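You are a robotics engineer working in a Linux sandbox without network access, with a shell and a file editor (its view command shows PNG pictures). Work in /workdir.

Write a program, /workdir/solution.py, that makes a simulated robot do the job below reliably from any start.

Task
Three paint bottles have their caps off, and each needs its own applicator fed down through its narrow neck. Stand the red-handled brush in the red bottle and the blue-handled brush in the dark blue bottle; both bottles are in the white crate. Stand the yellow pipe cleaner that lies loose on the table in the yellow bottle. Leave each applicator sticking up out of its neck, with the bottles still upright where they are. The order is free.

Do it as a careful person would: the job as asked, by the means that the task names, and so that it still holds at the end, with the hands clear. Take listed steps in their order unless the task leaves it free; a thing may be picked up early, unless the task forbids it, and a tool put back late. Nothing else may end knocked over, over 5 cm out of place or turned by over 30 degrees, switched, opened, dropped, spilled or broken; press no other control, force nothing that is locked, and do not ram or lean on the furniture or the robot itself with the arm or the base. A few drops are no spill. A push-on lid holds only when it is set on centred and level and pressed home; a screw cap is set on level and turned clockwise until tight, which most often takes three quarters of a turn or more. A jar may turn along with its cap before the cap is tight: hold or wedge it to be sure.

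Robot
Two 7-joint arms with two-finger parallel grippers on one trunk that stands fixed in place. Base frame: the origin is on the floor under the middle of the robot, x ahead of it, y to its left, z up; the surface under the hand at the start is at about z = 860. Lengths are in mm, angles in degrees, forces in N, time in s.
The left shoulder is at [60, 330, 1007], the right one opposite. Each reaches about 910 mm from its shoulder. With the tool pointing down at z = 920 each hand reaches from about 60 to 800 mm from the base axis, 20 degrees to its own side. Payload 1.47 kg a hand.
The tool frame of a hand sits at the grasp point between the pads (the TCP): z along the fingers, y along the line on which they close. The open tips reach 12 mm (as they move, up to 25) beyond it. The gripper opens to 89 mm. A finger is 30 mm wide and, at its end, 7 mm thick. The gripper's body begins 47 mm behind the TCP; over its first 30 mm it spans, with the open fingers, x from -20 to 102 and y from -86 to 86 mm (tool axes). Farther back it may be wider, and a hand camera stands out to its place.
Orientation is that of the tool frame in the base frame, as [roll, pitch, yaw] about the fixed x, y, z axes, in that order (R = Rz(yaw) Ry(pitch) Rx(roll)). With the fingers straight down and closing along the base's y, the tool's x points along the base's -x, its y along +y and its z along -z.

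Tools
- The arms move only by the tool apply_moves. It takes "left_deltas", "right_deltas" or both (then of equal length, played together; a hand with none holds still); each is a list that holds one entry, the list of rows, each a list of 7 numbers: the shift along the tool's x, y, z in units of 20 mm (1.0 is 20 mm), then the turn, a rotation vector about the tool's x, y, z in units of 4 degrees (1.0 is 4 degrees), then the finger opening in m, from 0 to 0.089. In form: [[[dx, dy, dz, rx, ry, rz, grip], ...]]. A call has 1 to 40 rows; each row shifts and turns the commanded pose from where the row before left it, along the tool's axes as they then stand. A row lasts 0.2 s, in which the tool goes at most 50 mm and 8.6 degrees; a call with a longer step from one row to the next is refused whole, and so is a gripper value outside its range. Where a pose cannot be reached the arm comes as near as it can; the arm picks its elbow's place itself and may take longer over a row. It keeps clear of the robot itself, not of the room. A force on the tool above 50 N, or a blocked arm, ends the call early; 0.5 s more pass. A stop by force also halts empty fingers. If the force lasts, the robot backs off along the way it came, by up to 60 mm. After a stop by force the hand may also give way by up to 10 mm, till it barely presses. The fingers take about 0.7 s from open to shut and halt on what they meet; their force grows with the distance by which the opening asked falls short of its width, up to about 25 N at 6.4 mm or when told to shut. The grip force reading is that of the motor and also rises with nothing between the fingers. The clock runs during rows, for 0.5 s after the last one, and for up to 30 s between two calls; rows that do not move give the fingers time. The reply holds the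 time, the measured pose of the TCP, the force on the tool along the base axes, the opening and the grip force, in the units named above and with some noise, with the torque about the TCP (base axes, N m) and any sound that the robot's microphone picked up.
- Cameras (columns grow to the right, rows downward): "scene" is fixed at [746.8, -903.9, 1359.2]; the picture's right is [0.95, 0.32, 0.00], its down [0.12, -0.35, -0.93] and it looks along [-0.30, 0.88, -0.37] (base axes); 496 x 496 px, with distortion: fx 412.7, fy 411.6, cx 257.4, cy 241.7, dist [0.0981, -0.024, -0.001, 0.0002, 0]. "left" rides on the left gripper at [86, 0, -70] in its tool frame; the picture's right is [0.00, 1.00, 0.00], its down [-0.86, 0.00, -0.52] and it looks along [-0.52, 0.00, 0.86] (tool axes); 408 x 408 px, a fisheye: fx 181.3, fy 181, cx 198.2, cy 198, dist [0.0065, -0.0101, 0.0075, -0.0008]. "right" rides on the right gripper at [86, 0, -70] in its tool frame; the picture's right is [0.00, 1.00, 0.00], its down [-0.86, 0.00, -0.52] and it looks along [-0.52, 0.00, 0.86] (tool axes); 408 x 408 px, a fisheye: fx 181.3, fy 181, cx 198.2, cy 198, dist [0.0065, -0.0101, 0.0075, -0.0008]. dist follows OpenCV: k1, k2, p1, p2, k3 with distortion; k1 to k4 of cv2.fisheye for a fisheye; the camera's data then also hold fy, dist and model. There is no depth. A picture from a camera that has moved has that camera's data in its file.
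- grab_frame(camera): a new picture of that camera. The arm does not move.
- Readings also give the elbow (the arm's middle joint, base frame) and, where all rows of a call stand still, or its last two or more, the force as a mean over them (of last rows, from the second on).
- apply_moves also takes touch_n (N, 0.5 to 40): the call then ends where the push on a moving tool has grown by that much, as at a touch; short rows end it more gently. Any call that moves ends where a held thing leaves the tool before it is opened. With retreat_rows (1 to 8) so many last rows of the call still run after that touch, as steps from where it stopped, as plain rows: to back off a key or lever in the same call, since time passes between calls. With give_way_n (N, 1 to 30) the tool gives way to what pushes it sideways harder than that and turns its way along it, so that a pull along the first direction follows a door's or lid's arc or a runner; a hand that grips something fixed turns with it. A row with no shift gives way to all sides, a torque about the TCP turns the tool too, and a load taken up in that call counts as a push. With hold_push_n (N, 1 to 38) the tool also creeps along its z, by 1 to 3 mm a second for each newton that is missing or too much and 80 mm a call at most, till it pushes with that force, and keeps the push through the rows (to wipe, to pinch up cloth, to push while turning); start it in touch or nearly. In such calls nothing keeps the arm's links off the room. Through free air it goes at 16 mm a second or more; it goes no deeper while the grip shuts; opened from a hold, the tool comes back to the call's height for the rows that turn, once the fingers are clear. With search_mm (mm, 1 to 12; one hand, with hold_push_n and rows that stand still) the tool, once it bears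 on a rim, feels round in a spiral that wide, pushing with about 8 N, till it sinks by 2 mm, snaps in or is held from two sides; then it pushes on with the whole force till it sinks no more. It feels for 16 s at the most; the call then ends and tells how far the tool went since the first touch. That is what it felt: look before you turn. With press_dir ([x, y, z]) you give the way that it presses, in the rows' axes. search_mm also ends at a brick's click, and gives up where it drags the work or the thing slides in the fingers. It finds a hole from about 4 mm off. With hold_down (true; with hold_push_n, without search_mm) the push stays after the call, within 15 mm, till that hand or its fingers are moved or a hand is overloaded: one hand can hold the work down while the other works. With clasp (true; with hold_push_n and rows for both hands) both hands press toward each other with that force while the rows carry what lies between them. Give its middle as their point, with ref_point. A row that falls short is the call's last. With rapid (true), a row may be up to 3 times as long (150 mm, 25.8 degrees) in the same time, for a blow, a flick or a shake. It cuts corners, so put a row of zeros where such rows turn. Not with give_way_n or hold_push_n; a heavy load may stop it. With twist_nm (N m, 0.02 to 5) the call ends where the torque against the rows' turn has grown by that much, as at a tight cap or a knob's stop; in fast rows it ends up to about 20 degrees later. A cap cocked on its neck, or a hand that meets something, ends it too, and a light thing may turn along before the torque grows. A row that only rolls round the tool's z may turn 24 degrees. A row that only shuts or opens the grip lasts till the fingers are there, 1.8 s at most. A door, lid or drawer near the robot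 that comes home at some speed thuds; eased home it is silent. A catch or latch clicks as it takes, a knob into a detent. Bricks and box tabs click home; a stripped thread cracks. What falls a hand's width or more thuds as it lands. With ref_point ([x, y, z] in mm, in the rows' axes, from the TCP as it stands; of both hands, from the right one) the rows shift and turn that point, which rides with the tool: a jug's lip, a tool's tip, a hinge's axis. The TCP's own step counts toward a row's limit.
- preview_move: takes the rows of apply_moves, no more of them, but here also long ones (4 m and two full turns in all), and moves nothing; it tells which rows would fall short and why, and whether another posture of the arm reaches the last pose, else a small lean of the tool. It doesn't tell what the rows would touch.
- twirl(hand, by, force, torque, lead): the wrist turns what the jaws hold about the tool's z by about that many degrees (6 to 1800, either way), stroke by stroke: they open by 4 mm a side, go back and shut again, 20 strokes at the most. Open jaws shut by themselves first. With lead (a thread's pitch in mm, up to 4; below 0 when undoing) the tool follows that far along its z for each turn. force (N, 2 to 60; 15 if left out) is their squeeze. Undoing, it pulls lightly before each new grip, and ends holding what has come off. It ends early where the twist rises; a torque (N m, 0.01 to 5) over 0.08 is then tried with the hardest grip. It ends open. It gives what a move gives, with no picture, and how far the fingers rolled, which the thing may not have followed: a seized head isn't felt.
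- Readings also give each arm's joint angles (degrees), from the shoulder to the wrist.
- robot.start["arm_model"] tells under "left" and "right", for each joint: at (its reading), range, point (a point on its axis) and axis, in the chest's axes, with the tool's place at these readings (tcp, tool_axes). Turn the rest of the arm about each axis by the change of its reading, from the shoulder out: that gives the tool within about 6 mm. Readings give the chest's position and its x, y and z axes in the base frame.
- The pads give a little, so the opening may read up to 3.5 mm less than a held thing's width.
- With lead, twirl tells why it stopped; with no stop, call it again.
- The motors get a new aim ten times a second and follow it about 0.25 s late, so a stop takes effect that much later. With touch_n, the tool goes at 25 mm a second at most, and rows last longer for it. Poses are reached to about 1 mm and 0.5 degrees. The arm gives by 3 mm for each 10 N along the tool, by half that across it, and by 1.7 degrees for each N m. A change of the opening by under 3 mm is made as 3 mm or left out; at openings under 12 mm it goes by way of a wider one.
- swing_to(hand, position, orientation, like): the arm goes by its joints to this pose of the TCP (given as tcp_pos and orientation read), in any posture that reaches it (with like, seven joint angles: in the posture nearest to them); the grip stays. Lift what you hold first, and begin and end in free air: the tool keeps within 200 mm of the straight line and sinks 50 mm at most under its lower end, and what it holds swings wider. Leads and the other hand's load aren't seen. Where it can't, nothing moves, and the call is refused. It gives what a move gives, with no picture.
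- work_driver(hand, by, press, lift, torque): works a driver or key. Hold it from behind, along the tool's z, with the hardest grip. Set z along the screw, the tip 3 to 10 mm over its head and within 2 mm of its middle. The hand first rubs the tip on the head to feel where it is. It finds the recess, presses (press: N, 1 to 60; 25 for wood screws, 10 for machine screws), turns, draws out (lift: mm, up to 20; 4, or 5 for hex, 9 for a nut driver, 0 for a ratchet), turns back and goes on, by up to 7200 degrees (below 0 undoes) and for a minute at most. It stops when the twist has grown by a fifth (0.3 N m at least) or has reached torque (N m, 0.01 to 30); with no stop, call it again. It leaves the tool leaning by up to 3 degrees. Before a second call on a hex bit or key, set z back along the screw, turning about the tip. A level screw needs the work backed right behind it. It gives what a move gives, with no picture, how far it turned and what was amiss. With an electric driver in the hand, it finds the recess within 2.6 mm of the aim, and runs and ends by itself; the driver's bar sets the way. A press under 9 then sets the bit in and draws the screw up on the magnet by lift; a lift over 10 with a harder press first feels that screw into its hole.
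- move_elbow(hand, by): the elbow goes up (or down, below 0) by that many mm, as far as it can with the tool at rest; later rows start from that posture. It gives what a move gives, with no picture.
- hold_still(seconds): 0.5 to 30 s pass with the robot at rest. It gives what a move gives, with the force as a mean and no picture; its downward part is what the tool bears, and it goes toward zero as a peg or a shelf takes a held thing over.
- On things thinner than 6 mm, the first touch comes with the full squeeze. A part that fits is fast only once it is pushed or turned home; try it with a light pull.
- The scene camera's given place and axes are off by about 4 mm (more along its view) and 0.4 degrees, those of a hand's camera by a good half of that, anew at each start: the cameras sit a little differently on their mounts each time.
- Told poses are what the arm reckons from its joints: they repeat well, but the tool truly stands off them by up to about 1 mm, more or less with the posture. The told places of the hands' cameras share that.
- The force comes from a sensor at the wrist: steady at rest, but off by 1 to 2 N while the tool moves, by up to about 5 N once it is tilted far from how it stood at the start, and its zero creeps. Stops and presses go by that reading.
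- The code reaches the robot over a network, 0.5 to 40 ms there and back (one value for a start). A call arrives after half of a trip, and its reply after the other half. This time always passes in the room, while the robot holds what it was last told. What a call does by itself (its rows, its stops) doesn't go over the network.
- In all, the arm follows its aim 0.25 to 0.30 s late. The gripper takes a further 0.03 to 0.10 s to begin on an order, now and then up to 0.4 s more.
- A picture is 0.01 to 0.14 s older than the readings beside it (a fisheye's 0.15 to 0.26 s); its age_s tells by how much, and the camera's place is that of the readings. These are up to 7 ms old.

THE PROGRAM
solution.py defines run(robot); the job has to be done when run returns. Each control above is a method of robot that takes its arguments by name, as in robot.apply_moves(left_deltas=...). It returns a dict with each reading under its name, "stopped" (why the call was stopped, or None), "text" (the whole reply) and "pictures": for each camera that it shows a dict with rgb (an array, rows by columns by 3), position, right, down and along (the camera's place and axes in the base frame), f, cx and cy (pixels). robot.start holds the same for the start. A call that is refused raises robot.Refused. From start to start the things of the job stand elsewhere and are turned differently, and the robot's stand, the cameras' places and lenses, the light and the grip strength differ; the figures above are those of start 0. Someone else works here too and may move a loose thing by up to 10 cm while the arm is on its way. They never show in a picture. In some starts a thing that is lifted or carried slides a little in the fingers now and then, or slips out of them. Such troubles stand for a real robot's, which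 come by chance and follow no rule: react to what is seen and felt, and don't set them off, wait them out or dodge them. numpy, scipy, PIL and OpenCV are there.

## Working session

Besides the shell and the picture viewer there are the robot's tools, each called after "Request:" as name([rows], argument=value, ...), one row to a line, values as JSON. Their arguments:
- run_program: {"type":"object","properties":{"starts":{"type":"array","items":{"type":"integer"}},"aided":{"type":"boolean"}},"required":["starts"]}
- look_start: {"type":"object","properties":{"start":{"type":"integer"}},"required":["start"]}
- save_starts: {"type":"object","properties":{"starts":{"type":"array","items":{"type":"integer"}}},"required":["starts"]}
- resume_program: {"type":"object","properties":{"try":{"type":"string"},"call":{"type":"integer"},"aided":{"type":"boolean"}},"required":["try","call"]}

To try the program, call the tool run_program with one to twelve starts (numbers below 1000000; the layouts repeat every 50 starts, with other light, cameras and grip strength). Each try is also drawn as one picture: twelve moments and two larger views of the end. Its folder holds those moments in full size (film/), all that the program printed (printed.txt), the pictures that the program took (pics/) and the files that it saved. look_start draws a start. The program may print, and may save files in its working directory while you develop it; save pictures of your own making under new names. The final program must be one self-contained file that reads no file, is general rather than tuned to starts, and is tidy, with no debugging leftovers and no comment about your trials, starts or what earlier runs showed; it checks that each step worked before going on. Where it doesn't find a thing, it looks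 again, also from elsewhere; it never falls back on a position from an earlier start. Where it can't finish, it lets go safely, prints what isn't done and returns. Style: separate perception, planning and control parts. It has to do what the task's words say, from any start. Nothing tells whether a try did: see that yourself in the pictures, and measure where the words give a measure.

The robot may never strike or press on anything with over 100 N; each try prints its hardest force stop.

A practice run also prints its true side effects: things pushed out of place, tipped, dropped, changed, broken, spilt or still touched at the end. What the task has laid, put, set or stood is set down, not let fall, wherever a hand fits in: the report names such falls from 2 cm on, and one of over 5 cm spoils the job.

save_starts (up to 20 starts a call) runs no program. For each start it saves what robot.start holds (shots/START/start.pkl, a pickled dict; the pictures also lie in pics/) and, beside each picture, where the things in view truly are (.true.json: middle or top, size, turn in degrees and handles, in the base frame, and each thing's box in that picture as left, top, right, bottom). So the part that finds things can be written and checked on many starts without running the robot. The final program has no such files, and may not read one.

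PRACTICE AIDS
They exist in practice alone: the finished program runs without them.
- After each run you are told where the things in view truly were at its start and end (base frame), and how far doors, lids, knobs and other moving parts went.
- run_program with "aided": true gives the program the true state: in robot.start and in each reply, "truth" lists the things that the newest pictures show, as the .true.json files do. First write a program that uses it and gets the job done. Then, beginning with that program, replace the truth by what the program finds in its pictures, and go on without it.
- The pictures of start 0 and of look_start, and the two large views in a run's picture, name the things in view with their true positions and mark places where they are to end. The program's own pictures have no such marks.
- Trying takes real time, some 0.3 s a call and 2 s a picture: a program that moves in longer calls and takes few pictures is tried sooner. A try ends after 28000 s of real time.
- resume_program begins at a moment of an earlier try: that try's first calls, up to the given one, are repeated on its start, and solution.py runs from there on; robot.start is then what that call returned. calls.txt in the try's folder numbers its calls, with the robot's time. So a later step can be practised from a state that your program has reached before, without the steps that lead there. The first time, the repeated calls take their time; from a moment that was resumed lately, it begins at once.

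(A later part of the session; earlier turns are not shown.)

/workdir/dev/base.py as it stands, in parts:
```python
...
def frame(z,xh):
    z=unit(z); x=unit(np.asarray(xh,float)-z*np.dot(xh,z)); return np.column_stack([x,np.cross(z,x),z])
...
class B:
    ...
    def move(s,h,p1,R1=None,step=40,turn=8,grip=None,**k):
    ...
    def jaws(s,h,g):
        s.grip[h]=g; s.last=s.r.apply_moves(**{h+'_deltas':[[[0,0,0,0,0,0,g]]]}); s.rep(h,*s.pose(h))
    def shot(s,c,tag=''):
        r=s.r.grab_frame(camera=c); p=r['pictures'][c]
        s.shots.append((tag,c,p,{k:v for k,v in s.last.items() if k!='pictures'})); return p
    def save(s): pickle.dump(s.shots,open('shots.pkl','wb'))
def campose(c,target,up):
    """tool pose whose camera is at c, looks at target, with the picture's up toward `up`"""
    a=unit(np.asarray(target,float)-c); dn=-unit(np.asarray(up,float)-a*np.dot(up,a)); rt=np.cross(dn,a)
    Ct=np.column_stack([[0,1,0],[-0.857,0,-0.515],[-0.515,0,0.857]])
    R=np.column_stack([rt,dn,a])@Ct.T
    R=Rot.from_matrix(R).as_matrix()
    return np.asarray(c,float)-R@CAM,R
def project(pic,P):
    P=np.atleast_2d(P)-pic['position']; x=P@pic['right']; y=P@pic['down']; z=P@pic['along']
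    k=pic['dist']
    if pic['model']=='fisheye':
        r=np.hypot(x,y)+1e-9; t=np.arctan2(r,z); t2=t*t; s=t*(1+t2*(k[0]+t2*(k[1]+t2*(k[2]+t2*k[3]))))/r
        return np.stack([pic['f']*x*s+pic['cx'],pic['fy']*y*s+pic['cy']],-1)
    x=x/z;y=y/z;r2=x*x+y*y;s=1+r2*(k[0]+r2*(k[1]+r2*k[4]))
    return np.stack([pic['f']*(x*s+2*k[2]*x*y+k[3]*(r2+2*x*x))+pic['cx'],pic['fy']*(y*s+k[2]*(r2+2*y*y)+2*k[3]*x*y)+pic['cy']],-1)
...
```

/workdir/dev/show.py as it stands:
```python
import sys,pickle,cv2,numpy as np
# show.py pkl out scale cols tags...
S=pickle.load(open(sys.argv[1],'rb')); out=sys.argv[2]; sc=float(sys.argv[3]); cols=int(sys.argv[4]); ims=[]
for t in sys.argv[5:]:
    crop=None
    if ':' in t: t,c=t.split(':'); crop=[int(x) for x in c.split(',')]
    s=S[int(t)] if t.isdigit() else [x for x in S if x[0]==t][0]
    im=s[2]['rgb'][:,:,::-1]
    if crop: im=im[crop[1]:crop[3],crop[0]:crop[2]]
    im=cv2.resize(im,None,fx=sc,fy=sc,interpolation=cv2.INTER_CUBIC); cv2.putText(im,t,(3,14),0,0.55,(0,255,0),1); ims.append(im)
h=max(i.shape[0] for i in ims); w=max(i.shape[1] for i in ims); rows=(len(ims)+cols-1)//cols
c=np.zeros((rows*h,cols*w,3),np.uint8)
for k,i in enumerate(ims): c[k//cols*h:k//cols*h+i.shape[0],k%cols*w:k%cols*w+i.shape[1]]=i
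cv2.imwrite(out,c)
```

Request:
run_program(starts=[2])

```text
start 2: the program ran to its end; ended at 42 s after 46 calls; force stops 0; side effects: pressed on table with the arm or base; picture: runs/004_start2/film.png
truly, at the start (base frame, mm): art brush middle [369.0, 37.0, 865.0], turned 18.0 degrees; paint red top [800.0, 87.0, 871.0], turned 180.0 degrees; art brush middle [276.0, 136.0, 865.0], turned 173.0 degrees; paint blue top [848.0, 124.0, 871.0], turned 180.0 degrees; pipe cleaner middle [226.0, -172.0, 855.0], turned 90.0 degrees; paint yellow top [363.0, -183.0, 864.0], turned 62.0 degrees; paint bottle middle [363.0, -183.0, 933.0], turned 62.0 degrees; paint bowl middle [543.0, -153.0, 918.0], turned 180.0 degrees; paint bowl middle [543.0, -153.0, 910.0], turned 180.0 degrees; paint bowl middle [543.0, -153.0, 903.0], turned 180.0 degrees; paint bowl middle [543.0, -153.0, 895.0], turned 180.0 degrees; paint bowl middle [543.0, -153.0, 888.0], turned 180.0 degrees; left snap tab of the clear bead box middle [488.0, -313.0, 890.0], turned to -0.0 degrees (shut 0.0, open 60.0); scribbled scrap middle [474.0, 209.0, 860.0], turned -152.0 degrees; mixing pot middle [500.0, 345.0, 890.0], turned 180.0 degrees; craft feather middle [667.0, -160.0, 931.0], turned 147.0 degrees
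truly, at the end (base frame, mm): art brush middle [369.0, 37.0, 865.0], turned 18.0 degrees; paint red top [800.0, 87.0, 871.0], turned 180.0 degrees; art brush middle [276.0, 136.0, 865.0], turned 173.0 degrees; paint blue top [848.0, 124.0, 871.0], turned 180.0 degrees; pipe cleaner middle [226.0, -172.0, 855.0], turned 90.0 degrees; scribbled scrap middle [474.0, 209.0, 860.0], turned -152.0 degrees; mixing pot middle [500.0, 345.0, 890.0], turned 180.0 degrees; paint bottle middle [363.0, -183.0, 933.0], turned 62.0 degrees; paint pot middle [605.0, 312.0, 890.0], turned 180.0 degrees; foil dish middle [624.0, 137.0, 872.0], turned 180.0 degrees; left snap tab of the clear bead box middle [488.0, -313.0, 890.0], turned to -0.0 degrees (shut 0.0, open 60.0); small plastic cup middle [690.0, 26.0, 987.0], turned 180.0 degrees; small plastic cup middle [690.0, 26.0, 983.0], turned 180.0 degrees; water pot middle [700.0, 330.0, 890.0], turned 180.0 degrees; clear bead box lid middle [545.0, -381.0, 892.0], turned to -0.0 degrees (shut 0.0, open 100.0); small plastic cup middle [690.0, 26.0, 979.0], turned 180.0 degrees
truly, parts that move: left snap tab of the clear bead box turns from 0 (shut) to 60 (open) degrees: -0 at the start, -0 to -0 on the way, -0 at the end; right snap tab of the clear bead box turns from 0 (shut) to 60 (open) degrees: -0 at the start, -0 to -0 on the way, -0 at the end; clear bead box lid turns from 0 (shut) to 100 (open) degrees: -0 at the start, -0 to -0 on the way, -0 at the end
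-32.1, 122.2, -78.0, 149.2, -175.6] F [-0.1, 0.1, 0.0] op 20.0 None []
left t 30.7 to [400. 230. 900.] err [  8.8 -21.5 119.3] 0.9 q [152.4, -107.9, -30.8, 120.9, -77.1, 149.6, -175.2] F [-0.1, 0.4, 0.1] op 20.0 stopped in row 2 (left hand): the arm was blocked (forearm on something outside); the commanded pose is now the measured one []
left t 33.4 to [400. 230. 860.] err [  9.6 -18.4 149.8] 0.8 q [152.8, -110.6, -30.0, 123.0, -79.2, 151.0, -175.5] F [-0.1, 0.4, 0.2] op 20.0 stopped in row 11 (left hand): the arm was blocked (forearm on something outside); the commanded pose is now the measured one []
[409.6, 211.6, 1009.8] [-0.1, 0.4, 0.2]
[409.6, 211.9, 1009.8] [0.0, 0.1, 0.1]
left t 35.2 to [400. 230. 900.] err [ 10.  -14.  110.9] 1.1 q [152.9, -110.8, -29.3, 123.7, -79.8, 151.9, -175.5] F [-0.1, 0.0, 0.2] op 20.0 stopped in row 2 (left hand): the arm was blocked (forearm on something outside); the commanded pose is now the measured one []
left t 36.1 to [ 410.  216. 1011.] err [0. 0. 0.] 0.0 q [152.8, -110.8, -29.4, 123.7, -79.8, 151.8, -175.5] F [0.1, 0.0, 0.2] op 40.0 None []
left t 36.9 to [400. 230. 900.] err [ 10.4 -10.6 111.8] 0.9 q [153.0, -111.0, -28.7, 124.2, -80.3, 152.5, -175.4] F [0.0, 0.0, 0.3] op 40.0 stopped in row 2 (left hand): the arm was blocked (forearm on something outside); the commanded pose is now the measured one []
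left t 38.8 to [400. 230. 860.] err [ 11.8  -7.2 166. ] 1.0 q [154.1, -109.2, -26.9, 122.6, -79.9, 153.7, -174.7] F [0.0, 0.0, 0.0] op 40.0 stopped in row 3 (left hand): the arm was blocked (forearm on something outside); the commanded pose is now the measured one []
[411.8, 222.8, 1026.0] [0.0, 0.0, 0.0]
[411.8, 222.9, 1025.8] [0.1, 0.0, 0.0]
left t 41.5 to [400. 230. 900.] err [ 10.3   0.6 131.8] 4.0 q [153.3, -109.5, -25.3, 125.8, -81.5, 154.1, -175.2] F [0.0, 0.1, 0.0] op 40.0 stopped in row 3 (left hand): the arm was blocked (forearm on something outside); the commanded pose is now the measured one []
left t 42.5 to [ 400.  230. 1100.] err [-0.6  0.   0. ] 0.1 q [152.0, -95.5, -24.5, 115.5, -72.5, 151.2, -172.5] F [0.3, 0.0, 0.2] op 40.0 None []
left hand would fall short: row 1 (row 1: the arm would meet the robot's body; short by 0.0 mm and 76.0 degrees; another posture of the arm reaches the last pose)
left hand would fall short: row 1 (row 1: the arm would meet the robot's body; short by 0.0 mm and 156.0 degrees; another posture of the arm reaches the last pose)
every row is in reach
every row is in reach
```

```bash
cd /workdir; head -24 runs/004_start2/printed.txt | cut -c1-260
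```

```text
right t 2.5 to [ 330. -330. 1200.] err [0.1 0.5 0.1] 0.0 q [51.5, -40.4, -26.1, 106.6, -17.6, 110.0, -155.1] F [0.0, 0.2, 0.0] op 88.8 None []
left t 6.2 to [ 420.  150. 1180.] err [-3.6  0.6 -2.2] 5.2 q [170.1, -79.5, -25.0, 84.4, -77.1, 154.8, -175.3] F [-0.1, 0.0, 0.1] op 88.8 None []
left t 7.7 to [ 420.  150. 1180.] err [-3.4 -0.4 -2.1] 95.2 q [170.2, -79.4, -25.1, 84.3, -77.2, 154.7, -175.4] F [-0.1, 0.1, 0.1] op 88.8 None []
right t 10.6 to [ 330. -300. 1200.] err [ 0.9 -0.4 -0.2] 0.4 q [142.3, -78.2, -19.1, 96.3, -46.7, 153.5, -175.2] F [-0.1, -0.1, 0.0] op 88.8 None []
right t 11.5 to [ 380. -250. 1200.] err [-48.2 -47.9   0. ] 85.6 q [147.0, -79.2, -17.2, 95.1, -47.1, 156.6, -175.3] F [-0.1, 0.1, 0.2] op 88.8 None []
left t 12.2 to [ 450.  180. 1100.] err [-33.4 -30.4  77.9] 95.2 q [170.2, -79.4, -25.1, 84.3, -77.2, 154.7, -175.4] F [-0.1, 0.1, 0.1] op 88.8 None []
right t 13.7 to [ 450. -100. 1150.] err [-116.9 -197.5   50. ] 100.7 q [147.1, -79.1, -17.3, 95.0, -47.3, 156.6, -175.4] F [-0.2, 0.1, 0.2] op 88.8 None []
right t 14.5 to [ 450.    3. 1149.] err [-116.8 -300.3   51.4] 177.8 q [147.1, -79.1, -17.3, 95.0, -47.3, 156.6, -175.4] F [-0.2, 0.0, 0.1] op 88.8 None []
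left t 15.8 to [ 417.  150. 1178.] err [0. 0. 0.] 0.0 q [170.2, -79.4, -25.1, 84.3, -77.2, 154.7, -175.4] F [-0.1, -0.2, 0.1] op 0.0 None []
left t 16.5 to [ 450.  180. 1100.] err [-31.6 -28.2  72.8] 5.2 q [171.1, -81.0, -23.8, 85.3, -78.4, 156.0, -175.0] F [0.0, 0.1, -0.1] op 0.0 None []
left t 17.7 to [ 418.  152. 1173.] err [0. 0. 0.] 0.0 q [171.0, -81.0, -23.8, 85.3, -78.4, 156.0, -175.3] F [0.1, 0.1, -0.2] op 30.0 None []
left t 18.8 to [ 418.  152. 1173.] err [0. 0. 0.] 0.0 q [171.0, -81.0, -23.8, 85.3, -78.4, 156.0, -175.3] F [-0.1, 0.1, 0.0] op 88.4 None []
left t 20.2 to [ 418.  152. 1173.] err [0. 0. 0.] 0.0 q [171.0, -81.0, -23.8, 85.3, -78.4, 156.0, -175.3] F [0.0, 0.0, 0.0] op 6.4 None []
left t 20.9 to [ 450.  180. 1100.] err [-31.6 -28.1  72.7] 94.9 q [171.0, -81.0, -23.8, 85.3, -78.4, 156.0, -175.3] F [0.0, 0.2, -0.2] op 6.4 None []
left t 21.7 to [ 450.  180. 1200.] err [-31.6 -28.1 -27.3] 114.3 q [171.0, -81.0, -23.8, 85.3, -78.4, 156.0, -175.3] F [0.1, 0.1, 0.1] op 6.4 None []
left t 22.4 to [ 450.  180. 1100.] err [-31.6 -28.1  72.7] 94.9 q [171.0, -81.0, -23.8, 85.3, -78.4, 156.0, -175.3] F [0.0, 0.3, -0.1] op 6.4 None []
left t 23.3 to [ 418.  152. 1173.] err [0. 0. 0.] 0.0 q [171.0, -81.0, -23.8, 85.3, -78.4, 156.0, -175.3] F [-0.1, 0.2, 0.1] op 0.0 None []
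left t 25.1 to [400. 230. 900.] err [  6.6 -28.4 104.5] 0.4 q [152.1, -109.8, -32.6, 121.3, -77.1, 148.7, -175.4] F [0.4, 0.1, 0.0] op 0.0 stopped in row 7 (left hand): the arm was blocked (forearm on something outside); the commanded pose is now the measured 
left t 26.4 to [400. 230. 860.] err [  6.  -28.8 145.1] 0.8 q [152.0, -109.8, -32.6, 122.1, -77.5, 148.6, -175.5] F [-0.2, -0.8, -0.1] op 0.0 stopped in row 4 (left hand): the arm was blocked (forearm on something outside); the commanded pose is now the measur
[406.0, 201.2, 1005.1] [-0.2, -0.8, -0.1]
[406.1, 201.5, 1005.0] [0.1, 0.0, 0.0]
left t 28.2 to [400. 230. 900.] err [  7.2 -25.7 105.6] 0.6 q [152.1, -109.9, -32.0, 122.3, -77.8, 149.2, -175.4] F [-0.1, 0.0, -0.2] op 0.0 stopped in row 2 (left hand): the arm was blocked (forearm on something outside); the commanded pose is now the measure
left t 29.1 to [ 408.  205. 1006.] err [0. 0. 0.] 0.0 q [152.1, -109.9, -32.1, 122.2, -78.0, 149.2, -175.6] F [-0.1, 0.1, 0.0] op 20.0 None []
left t 30.7 to [400. 230. 900.] err [  8.8 -21.5 119.3] 0.9 q [152.4, -107.9, -30.8, 120.9, -77.1, 149.6, -175.2] F [-0.1, 0.4, 0.1] op 20.0 stopped in row 2 (left hand): the arm was blocked (forearm on something outside); the commanded pose is now the measure
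```

```bash
cd /workdir; cat dev/base.py > solution.py; cat >> solution.py <<'E'
def run(robot):
    b=B(robot)
    b.move('right',[330,-260,1200],frame([0,0,-1],[0,1,0]))
    b.move('left',[420,150,1180],frame([0,0,-1],[0,-1,0]))
    b.move('left',[420,150,1180],frame([0,0,-1],[1,0,0]))
    b.move('right',[380,-250,1200],frame([0,0,-1],[0.5,1,0]))
    b.move('left',[450,180,1100],frame([0,0,-1],[1,0,0]))
    p,R=campose(np.array([450,-80,1210.]),[450,180,1200],[0,0,1]); b.move('right',p,R); b.shot('right','g1')
    b.jaws('left',0.0); b.shot('right','g2'); b.shot('left','l0')
    b.move('left',[450,180,1100],frame([0,0,-1],[0,-1,0])); b.shot('right','g3')
    b.jaws('left',0.030); b.shot('right','g4'); b.shot('left','l30'); b.jaws('left',0.089); b.shot('right','g5')
    b.jaws('left',0.006); b.shot('left','l6')
    b.move('left',[450,180,1100],frame([0,0,-1],[1,0,0]))
    b.move('left',[650,150,1150],frame([1,-0.3,-0.5],[0,0,1])); b.shot('right','g6'); b.shot('scene','s1')
    b.move('left',[450,180,1100],frame([0,0,-1],[1,0,0]))
    # finger tips on the table
    for g in (0.0,0.020,0.040):
        b.jaws('left',g); b.move('left',[400,230,900]); b.move('left',[400,230,870],step=1.0,touch_n=3); print(b.last['left_tcp_pos'],b.last['left_ft_force'])
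        r=robot.hold_still(seconds=0.5); b.last=r; print(r['left_tcp_pos'],r['left_ft_force']); b.move('left',[400,230,900])
    b.move('left',[400,230,1100])
    b.save()
E
```

```text
(no output)
```

Request:
run_program(starts=[2], aided=true)

```text
start 2: the program ran to its end; ended at 56 s after 40 calls; force stops 0; side effects: none; picture: runs/005_start2/film.png
truly, at the start (base frame, mm): art brush middle [369.0, 37.0, 865.0], turned 18.0 degrees; paint red top [800.0, 87.0, 871.0], turned 180.0 degrees; art brush middle [276.0, 136.0, 865.0], turned 173.0 degrees; paint blue top [848.0, 124.0, 871.0], turned 180.0 degrees; pipe cleaner middle [226.0, -172.0, 855.0], turned 90.0 degrees; paint yellow top [363.0, -183.0, 864.0], turned 62.0 degrees; paint bottle middle [363.0, -183.0, 933.0], turned 62.0 degrees; paint bowl middle [543.0, -153.0, 918.0], turned 180.0 degrees; paint bowl middle [543.0, -153.0, 910.0], turned 180.0 degrees; paint bowl middle [543.0, -153.0, 903.0], turned 180.0 degrees; paint bowl middle [543.0, -153.0, 895.0], turned 180.0 degrees; paint bowl middle [543.0, -153.0, 888.0], turned 180.0 degrees; left snap tab of the clear bead box middle [488.0, -313.0, 890.0], turned to -0.0 degrees (shut 0.0, open 60.0); scribbled scrap middle [474.0, 209.0, 860.0], turned -152.0 degrees; mixing pot middle [500.0, 345.0, 890.0], turned 180.0 degrees; craft feather middle [667.0, -160.0, 931.0], turned 147.0 degrees
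truly, at the end (base frame, mm): art brush middle [369.0, 37.0, 865.0], turned 18.0 degrees; paint red top [800.0, 87.0, 871.0], turned 180.0 degrees; art brush middle [276.0, 136.0, 865.0], turned 173.0 degrees; paint blue top [848.0, 124.0, 871.0], turned 180.0 degrees; pipe cleaner middle [226.0, -172.0, 855.0], turned 90.0 degrees; paint yellow top [363.0, -183.0, 864.0], turned 62.0 degrees; scribbled scrap middle [474.0, 209.0, 860.0], turned -152.0 degrees; mixing pot middle [500.0, 345.0, 890.0], turned 180.0 degrees; paint pot middle [605.0, 312.0, 890.0], turned 180.0 degrees; small plastic cup middle [690.0, 26.0, 987.0], turned 180.0 degrees; small plastic cup middle [690.0, 26.0, 983.0], turned 180.0 degrees; small plastic cup middle [690.0, 26.0, 979.0], turned 180.0 degrees; small plastic cup middle [690.0, 26.0, 976.0], turned 180.0 degrees; small plastic cup middle [690.0, 26.0, 972.0], turned 180.0 degrees; small plastic cup middle [690.0, 26.0, 969.0], turned 180.0 degrees; paint bowl middle [543.0, -153.0, 918.0], turned 180.0 degrees
truly, parts that move: left snap tab of the clear bead box turns from 0 (shut) to 60 (open) degrees: -0 at the start, -0 to -0 on the way, -0 at the end
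ft t 32.1 to [ 450.  180. 1100.] err [0. 0. 0.] 0.0 q [37.8, -11.8, -14.7, 107.2, -3.0, 84.3, 23.8] F [-0.2, 0.3, 0.1] op 0.0 None []
left t 33.9 to [400. 230. 900.] err [ 0.6 -0.2  0.6] 0.4 q [35.4, -18.1, -18.5, 146.1, -7.5, 51.3, 22.7] F [-0.2, 0.3, 0.2] op 0.0 None []
left t 38.0 to [400. 230. 870.] err [ 0.9 -0.1 14.5] 0.1 q [35.3, -16.2, -18.7, 147.4, -7.2, 48.2, 22.2] F [0.0, 0.3, 0.6] op 0.0 stopped in row 18 (left hand): the force on the tool changed by as much as was asked; the commanded pose now lies on the row's line, as far along as the tool got []
[400.9, 229.9, 884.5] [0.0, 0.3, 0.6]
[400.9, 229.9, 884.5] [0.2, 0.0, 0.4]
left t 39.8 to [400. 230. 900.] err [-0.3  0.  -0.3] 0.0 q [35.1, -18.2, -18.1, 146.3, -7.5, 51.1, 22.6] F [-0.1, -0.1, 0.0] op 0.0 None []
left t 40.7 to [400. 230. 900.] err [0. 0. 0.] 0.0 q [35.1, -18.2, -18.1, 146.3, -7.5, 51.2, 22.6] F [0.1, 0.1, 0.0] op 20.0 None []
left t 41.4 to [400. 230. 900.] err [-0.2 -0.1  0. ] 0.0 q [35.1, -18.2, -18.1, 146.3, -7.5, 51.2, 22.6] F [0.0, -0.1, -0.1] op 20.0 None []
left t 45.3 to [400. 230. 870.] err [ 0.6  0.1 15.4] 0.1 q [35.0, -16.4, -18.4, 147.4, -7.1, 48.3, 22.2] F [0.0, 0.0, 0.4] op 20.0 stopped in row 17 (left hand): the force on the tool changed by as much as was asked; the commanded pose now lies on the row's line, as far along as the tool got []
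[400.6, 230.1, 885.4] [0.0, 0.0, 0.4]
[400.7, 230.0, 885.4] [-0.1, -0.1, 0.3]
left t 47.0 to [400. 230. 900.] err [-0.5 -0.1  0.1] 0.0 q [34.8, -18.3, -17.8, 146.4, -7.4, 51.1, 22.6] F [0.0, 0.2, -0.1] op 20.0 None []
left t 48.0 to [400. 230. 900.] err [0. 0. 0.] 0.0 q [34.8, -18.3, -17.8, 146.4, -7.4, 51.1, 22.6] F [0.1, 0.2, -0.1] op 40.0 None []
left t 48.7 to [400. 230. 900.] err [0.4 0.  0. ] 0.0 q [34.8, -18.1, -17.9, 146.2, -7.3, 51.1, 22.4] F [0.0, 0.1, -0.1] op 40.0 None []
left t 52.7 to [400. 230. 870.] err [ 0.1 -0.2 14.4] 0.0 q [34.7, -16.4, -18.1, 147.7, -7.1, 48.0, 22.2] F [0.2, 0.2, 0.3] op 40.0 stopped in row 17 (left hand): the force on the tool changed by as much as was asked; the commanded pose now lies on the row's line, as far along as the tool got []
[400.1, 229.8, 884.4] [0.2, 0.2, 0.3]
[400.1, 229.8, 884.4] [-0.1, 0.1, 0.2]
left t 54.4 to [400. 230. 900.] err [-0.2  0.4  0.6] 0.1 q [34.4, -18.3, -17.6, 146.3, -7.3, 51.1, 22.4] F [-0.1, 0.3, -0.1] op 40.0 None []
left t 55.9 to [ 400.  230. 1100.] err [-0.2  0.8 -1.1] 0.1 q [35.1, -24.8, -14.3, 118.5, -6.2, 85.5, 22.7] F [0.2, 0.5, -0.4] op 40.0 None []
```

```bash
cd /workdir; cat > dev/grid.py <<'E'
import sys; sys.path.insert(0,'dev')
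from base import *
S={s[0]:s for s in pickle.load(open('runs/005_start2/shots.pkl','rb'))}
def ortho(tag,ax,rng,sc=2.0):
    _,c,pic,rd=S[tag]
    p=np.array(rd['left_tcp_pos']); R=Rot.from_euler('xyz',rd['left_orientation'],degrees=True).as_matrix()
    u=np.arange(rng[0],rng[1],1/sc); z=np.arange(-330,40,1/sc); U,Z=np.meshgrid(u,z)
    P=p+U[...,None]*R[:,ax]+Z[...,None]*R[:,2]
    m=project(pic,P.reshape(-1,3)).reshape(*U.shape,2).astype(np.float32)
    im=cv2.remap(pic['rgb'][:,:,::-1],m[...,0],m[...,1],cv2.INTER_CUBIC)
    im=(255*(im/255.)**0.6).astype(np.uint8)
    for a in range(-300,301,50):
        x=int((a-rng[0])*sc); y=int((a+330)*sc)
        cv2.line(im,(x,0),(x,2000),(0,255,0),1); cv2.line(im,(0,y),(2000,y),(0,255,0),1)
        cv2.putText(im,str(a),(x+2,12),0,0.4,(0,255,255)); cv2.putText(im,str(a),(2,y-2),0,0.4,(0,255,255))
    return im
cv2.imwrite('v/a.png',np.hstack([ortho('g2',0,(-130,130)),ortho('g3',1,(-110,110)),ortho('g4',1,(-110,110)),ortho('g5',1,(-110,110))]))
E
python3 dev/grid.py; python3 dev/show.py runs/005_start2/shots.pkl v/b.png 1.5 3 l6 g6 s1:0,0,408,408
```

```text
(no output)
```

View /workdir/v/a.png

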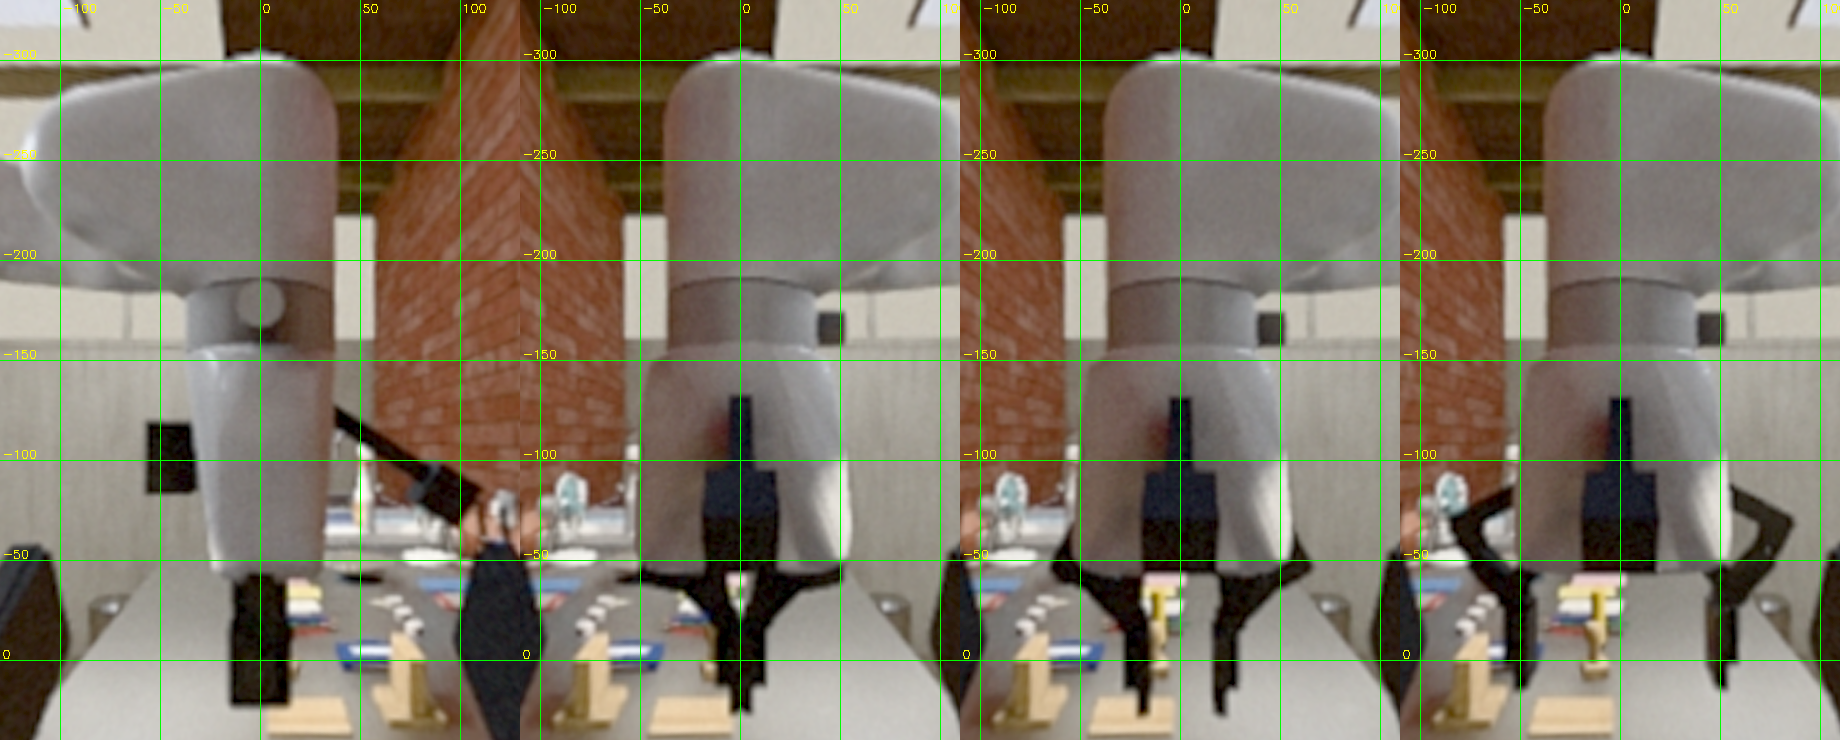

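View /workdir/v/b.png

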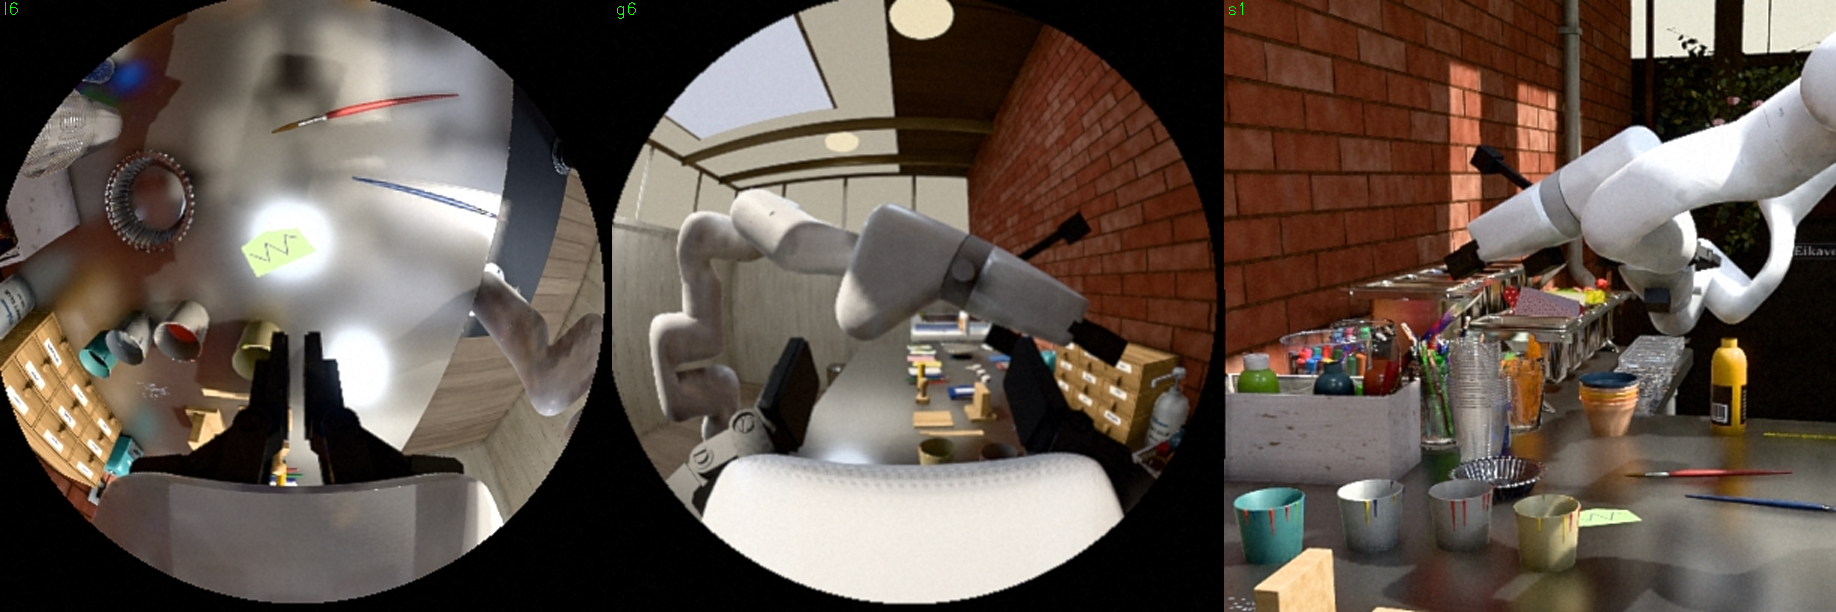

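```bash
cd /workdir; cat > dev/mounts.py <<'E'
import sys; sys.path.insert(0,'dev')
from base import *
ims=[]
for s in range(40):
    d=pickle.load(open(f'shots/{s}/start.pkl','rb'))
    for h in ('left','right'):
        p=d['pictures'][h]; R=Rot.from_euler('xyz',d[h+'_orientation'],degrees=True).as_matrix()
        if s<6: print(s,h,np.round(R.T@(p['position']-d[h+'_tcp_pos']),1),np.round(R.T@p['along'],3),p['rgb'].shape,p['f'],p['fy'],p['cx'],p['cy'],p['dist'],d[h+'_opening'])
        ims.append(p['rgb'])
print(set(i.shape for i in ims))
m=np.mean([i for i in ims if i.shape==ims[0].shape],0)
cv2.imwrite('v/a.png',cv2.resize((255*(m/255)**0.6).astype(np.uint8)[180:360,:,::-1],None,fx=4,fy=4,interpolation=cv2.INTER_CUBIC))
# pole and base columns
S={s[0]:s for s in pickle.load(open('runs/003_start2/shots.pkl','rb'))}
def ray(pic,u,v):
    x=(u-pic['cx'])/pic['f'];y=(v-pic['cy'])/pic['fy'];t=np.hypot(x,y)
    return np.sin(t)*(x*pic['right']+y*pic['down'])/t+np.cos(t)*pic['along']
def tri(obs):
    A=0;b=0
    for pic,u,v in obs:
        r=ray(pic,u,v);M=np.eye(3)-np.outer(r,r);A=A+M;b=b+M@pic['position']
    return np.linalg.solve(A,b)
k=1959/1932/1.6
print('pole foot',tri([(S['pc1'][2],507*k,362*k),(S['pc2'][2],(1162-644)*k,372*k),(S['pc3'][2],(1497-1288)*k,393*k)]))
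E
python3 dev/mounts.py
```

```text
0 left [ 86.2   1.  -69.9] [-0.516 -0.001  0.857] (408, 408, 3) 181.3 181.0 198.2 198.0 [ 0.0065 -0.0101  0.0075 -0.0008] 88.9
0 right [ 85.8   0.5 -69.6] [-0.516 -0.     0.857] (408, 408, 3) 181.3 181.0 198.2 198.0 [ 0.0065 -0.0101  0.0075 -0.0008] 88.9
1 left [ 84.7   0.1 -70.3] [-0.516 -0.001  0.857] (408, 408, 3) 181.3 181.0 198.2 198.0 [ 0.0065 -0.0101  0.0075 -0.0008] 88.8
1 right [ 85.4   0.1 -69.8] [-0.517 -0.001  0.856] (408, 408, 3) 181.3 181.0 198.2 198.0 [ 0.0065 -0.0101  0.0075 -0.0008] 88.8
2 left [ 85.5  -0.9 -69.8] [-0.517  0.     0.856] (408, 408, 3) 181.3 181.0 198.2 198.0 [ 0.0065 -0.0101  0.0075 -0.0008] 88.8
2 right [ 85.5  -0.2 -70. ] [-0.516  0.001  0.856] (408, 408, 3) 181.3 181.0 198.2 198.0 [ 0.0065 -0.0101  0.0075 -0.0008] 88.8
3 left [ 86.7   0.  -69.6] [-0.519  0.001  0.855] (408, 408, 3) 181.3 181.0 198.2 198.0 [ 0.0065 -0.0101  0.0075 -0.0008] 88.8
3 right [ 86.1   0.1 -69.7] [-0.517  0.     0.856] (408, 408, 3) 181.3 181.0 198.2 198.0 [ 0.0065 -0.0101  0.0075 -0.0008] 88.8
4 left [ 86.5   0.7 -70.1] [-0.517  0.     0.856] (408, 408, 3) 181.3 181.0 198.2 198.0 [ 0.0065 -0.0101  0.0075 -0.0008] 88.9
4 right [ 86.    0.3 -69.9] [-0.517  0.     0.856] (408, 408, 3) 181.3 181.0 198.2 198.0 [ 0.0065 -0.0101  0.0075 -0.0008] 88.9
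5 left [ 84.9   0.8 -70. ] [-0.516  0.002  0.856] (408, 408, 3) 181.3 181.0 198.2 198.0 [ 0.0065 -0.0101  0.0075 -0.0008] 88.8
5 right [ 85.1   0.1 -69.8] [-0.517  0.002  0.856] (408, 408, 3) 181.3 181.0 198.2 198.0 [ 0.0065 -0.0101  0.0075 -0.0008] 88.8
{(408, 408, 3)}
pole foot [-78.26907824 -23.13081635 762.63371024]
```

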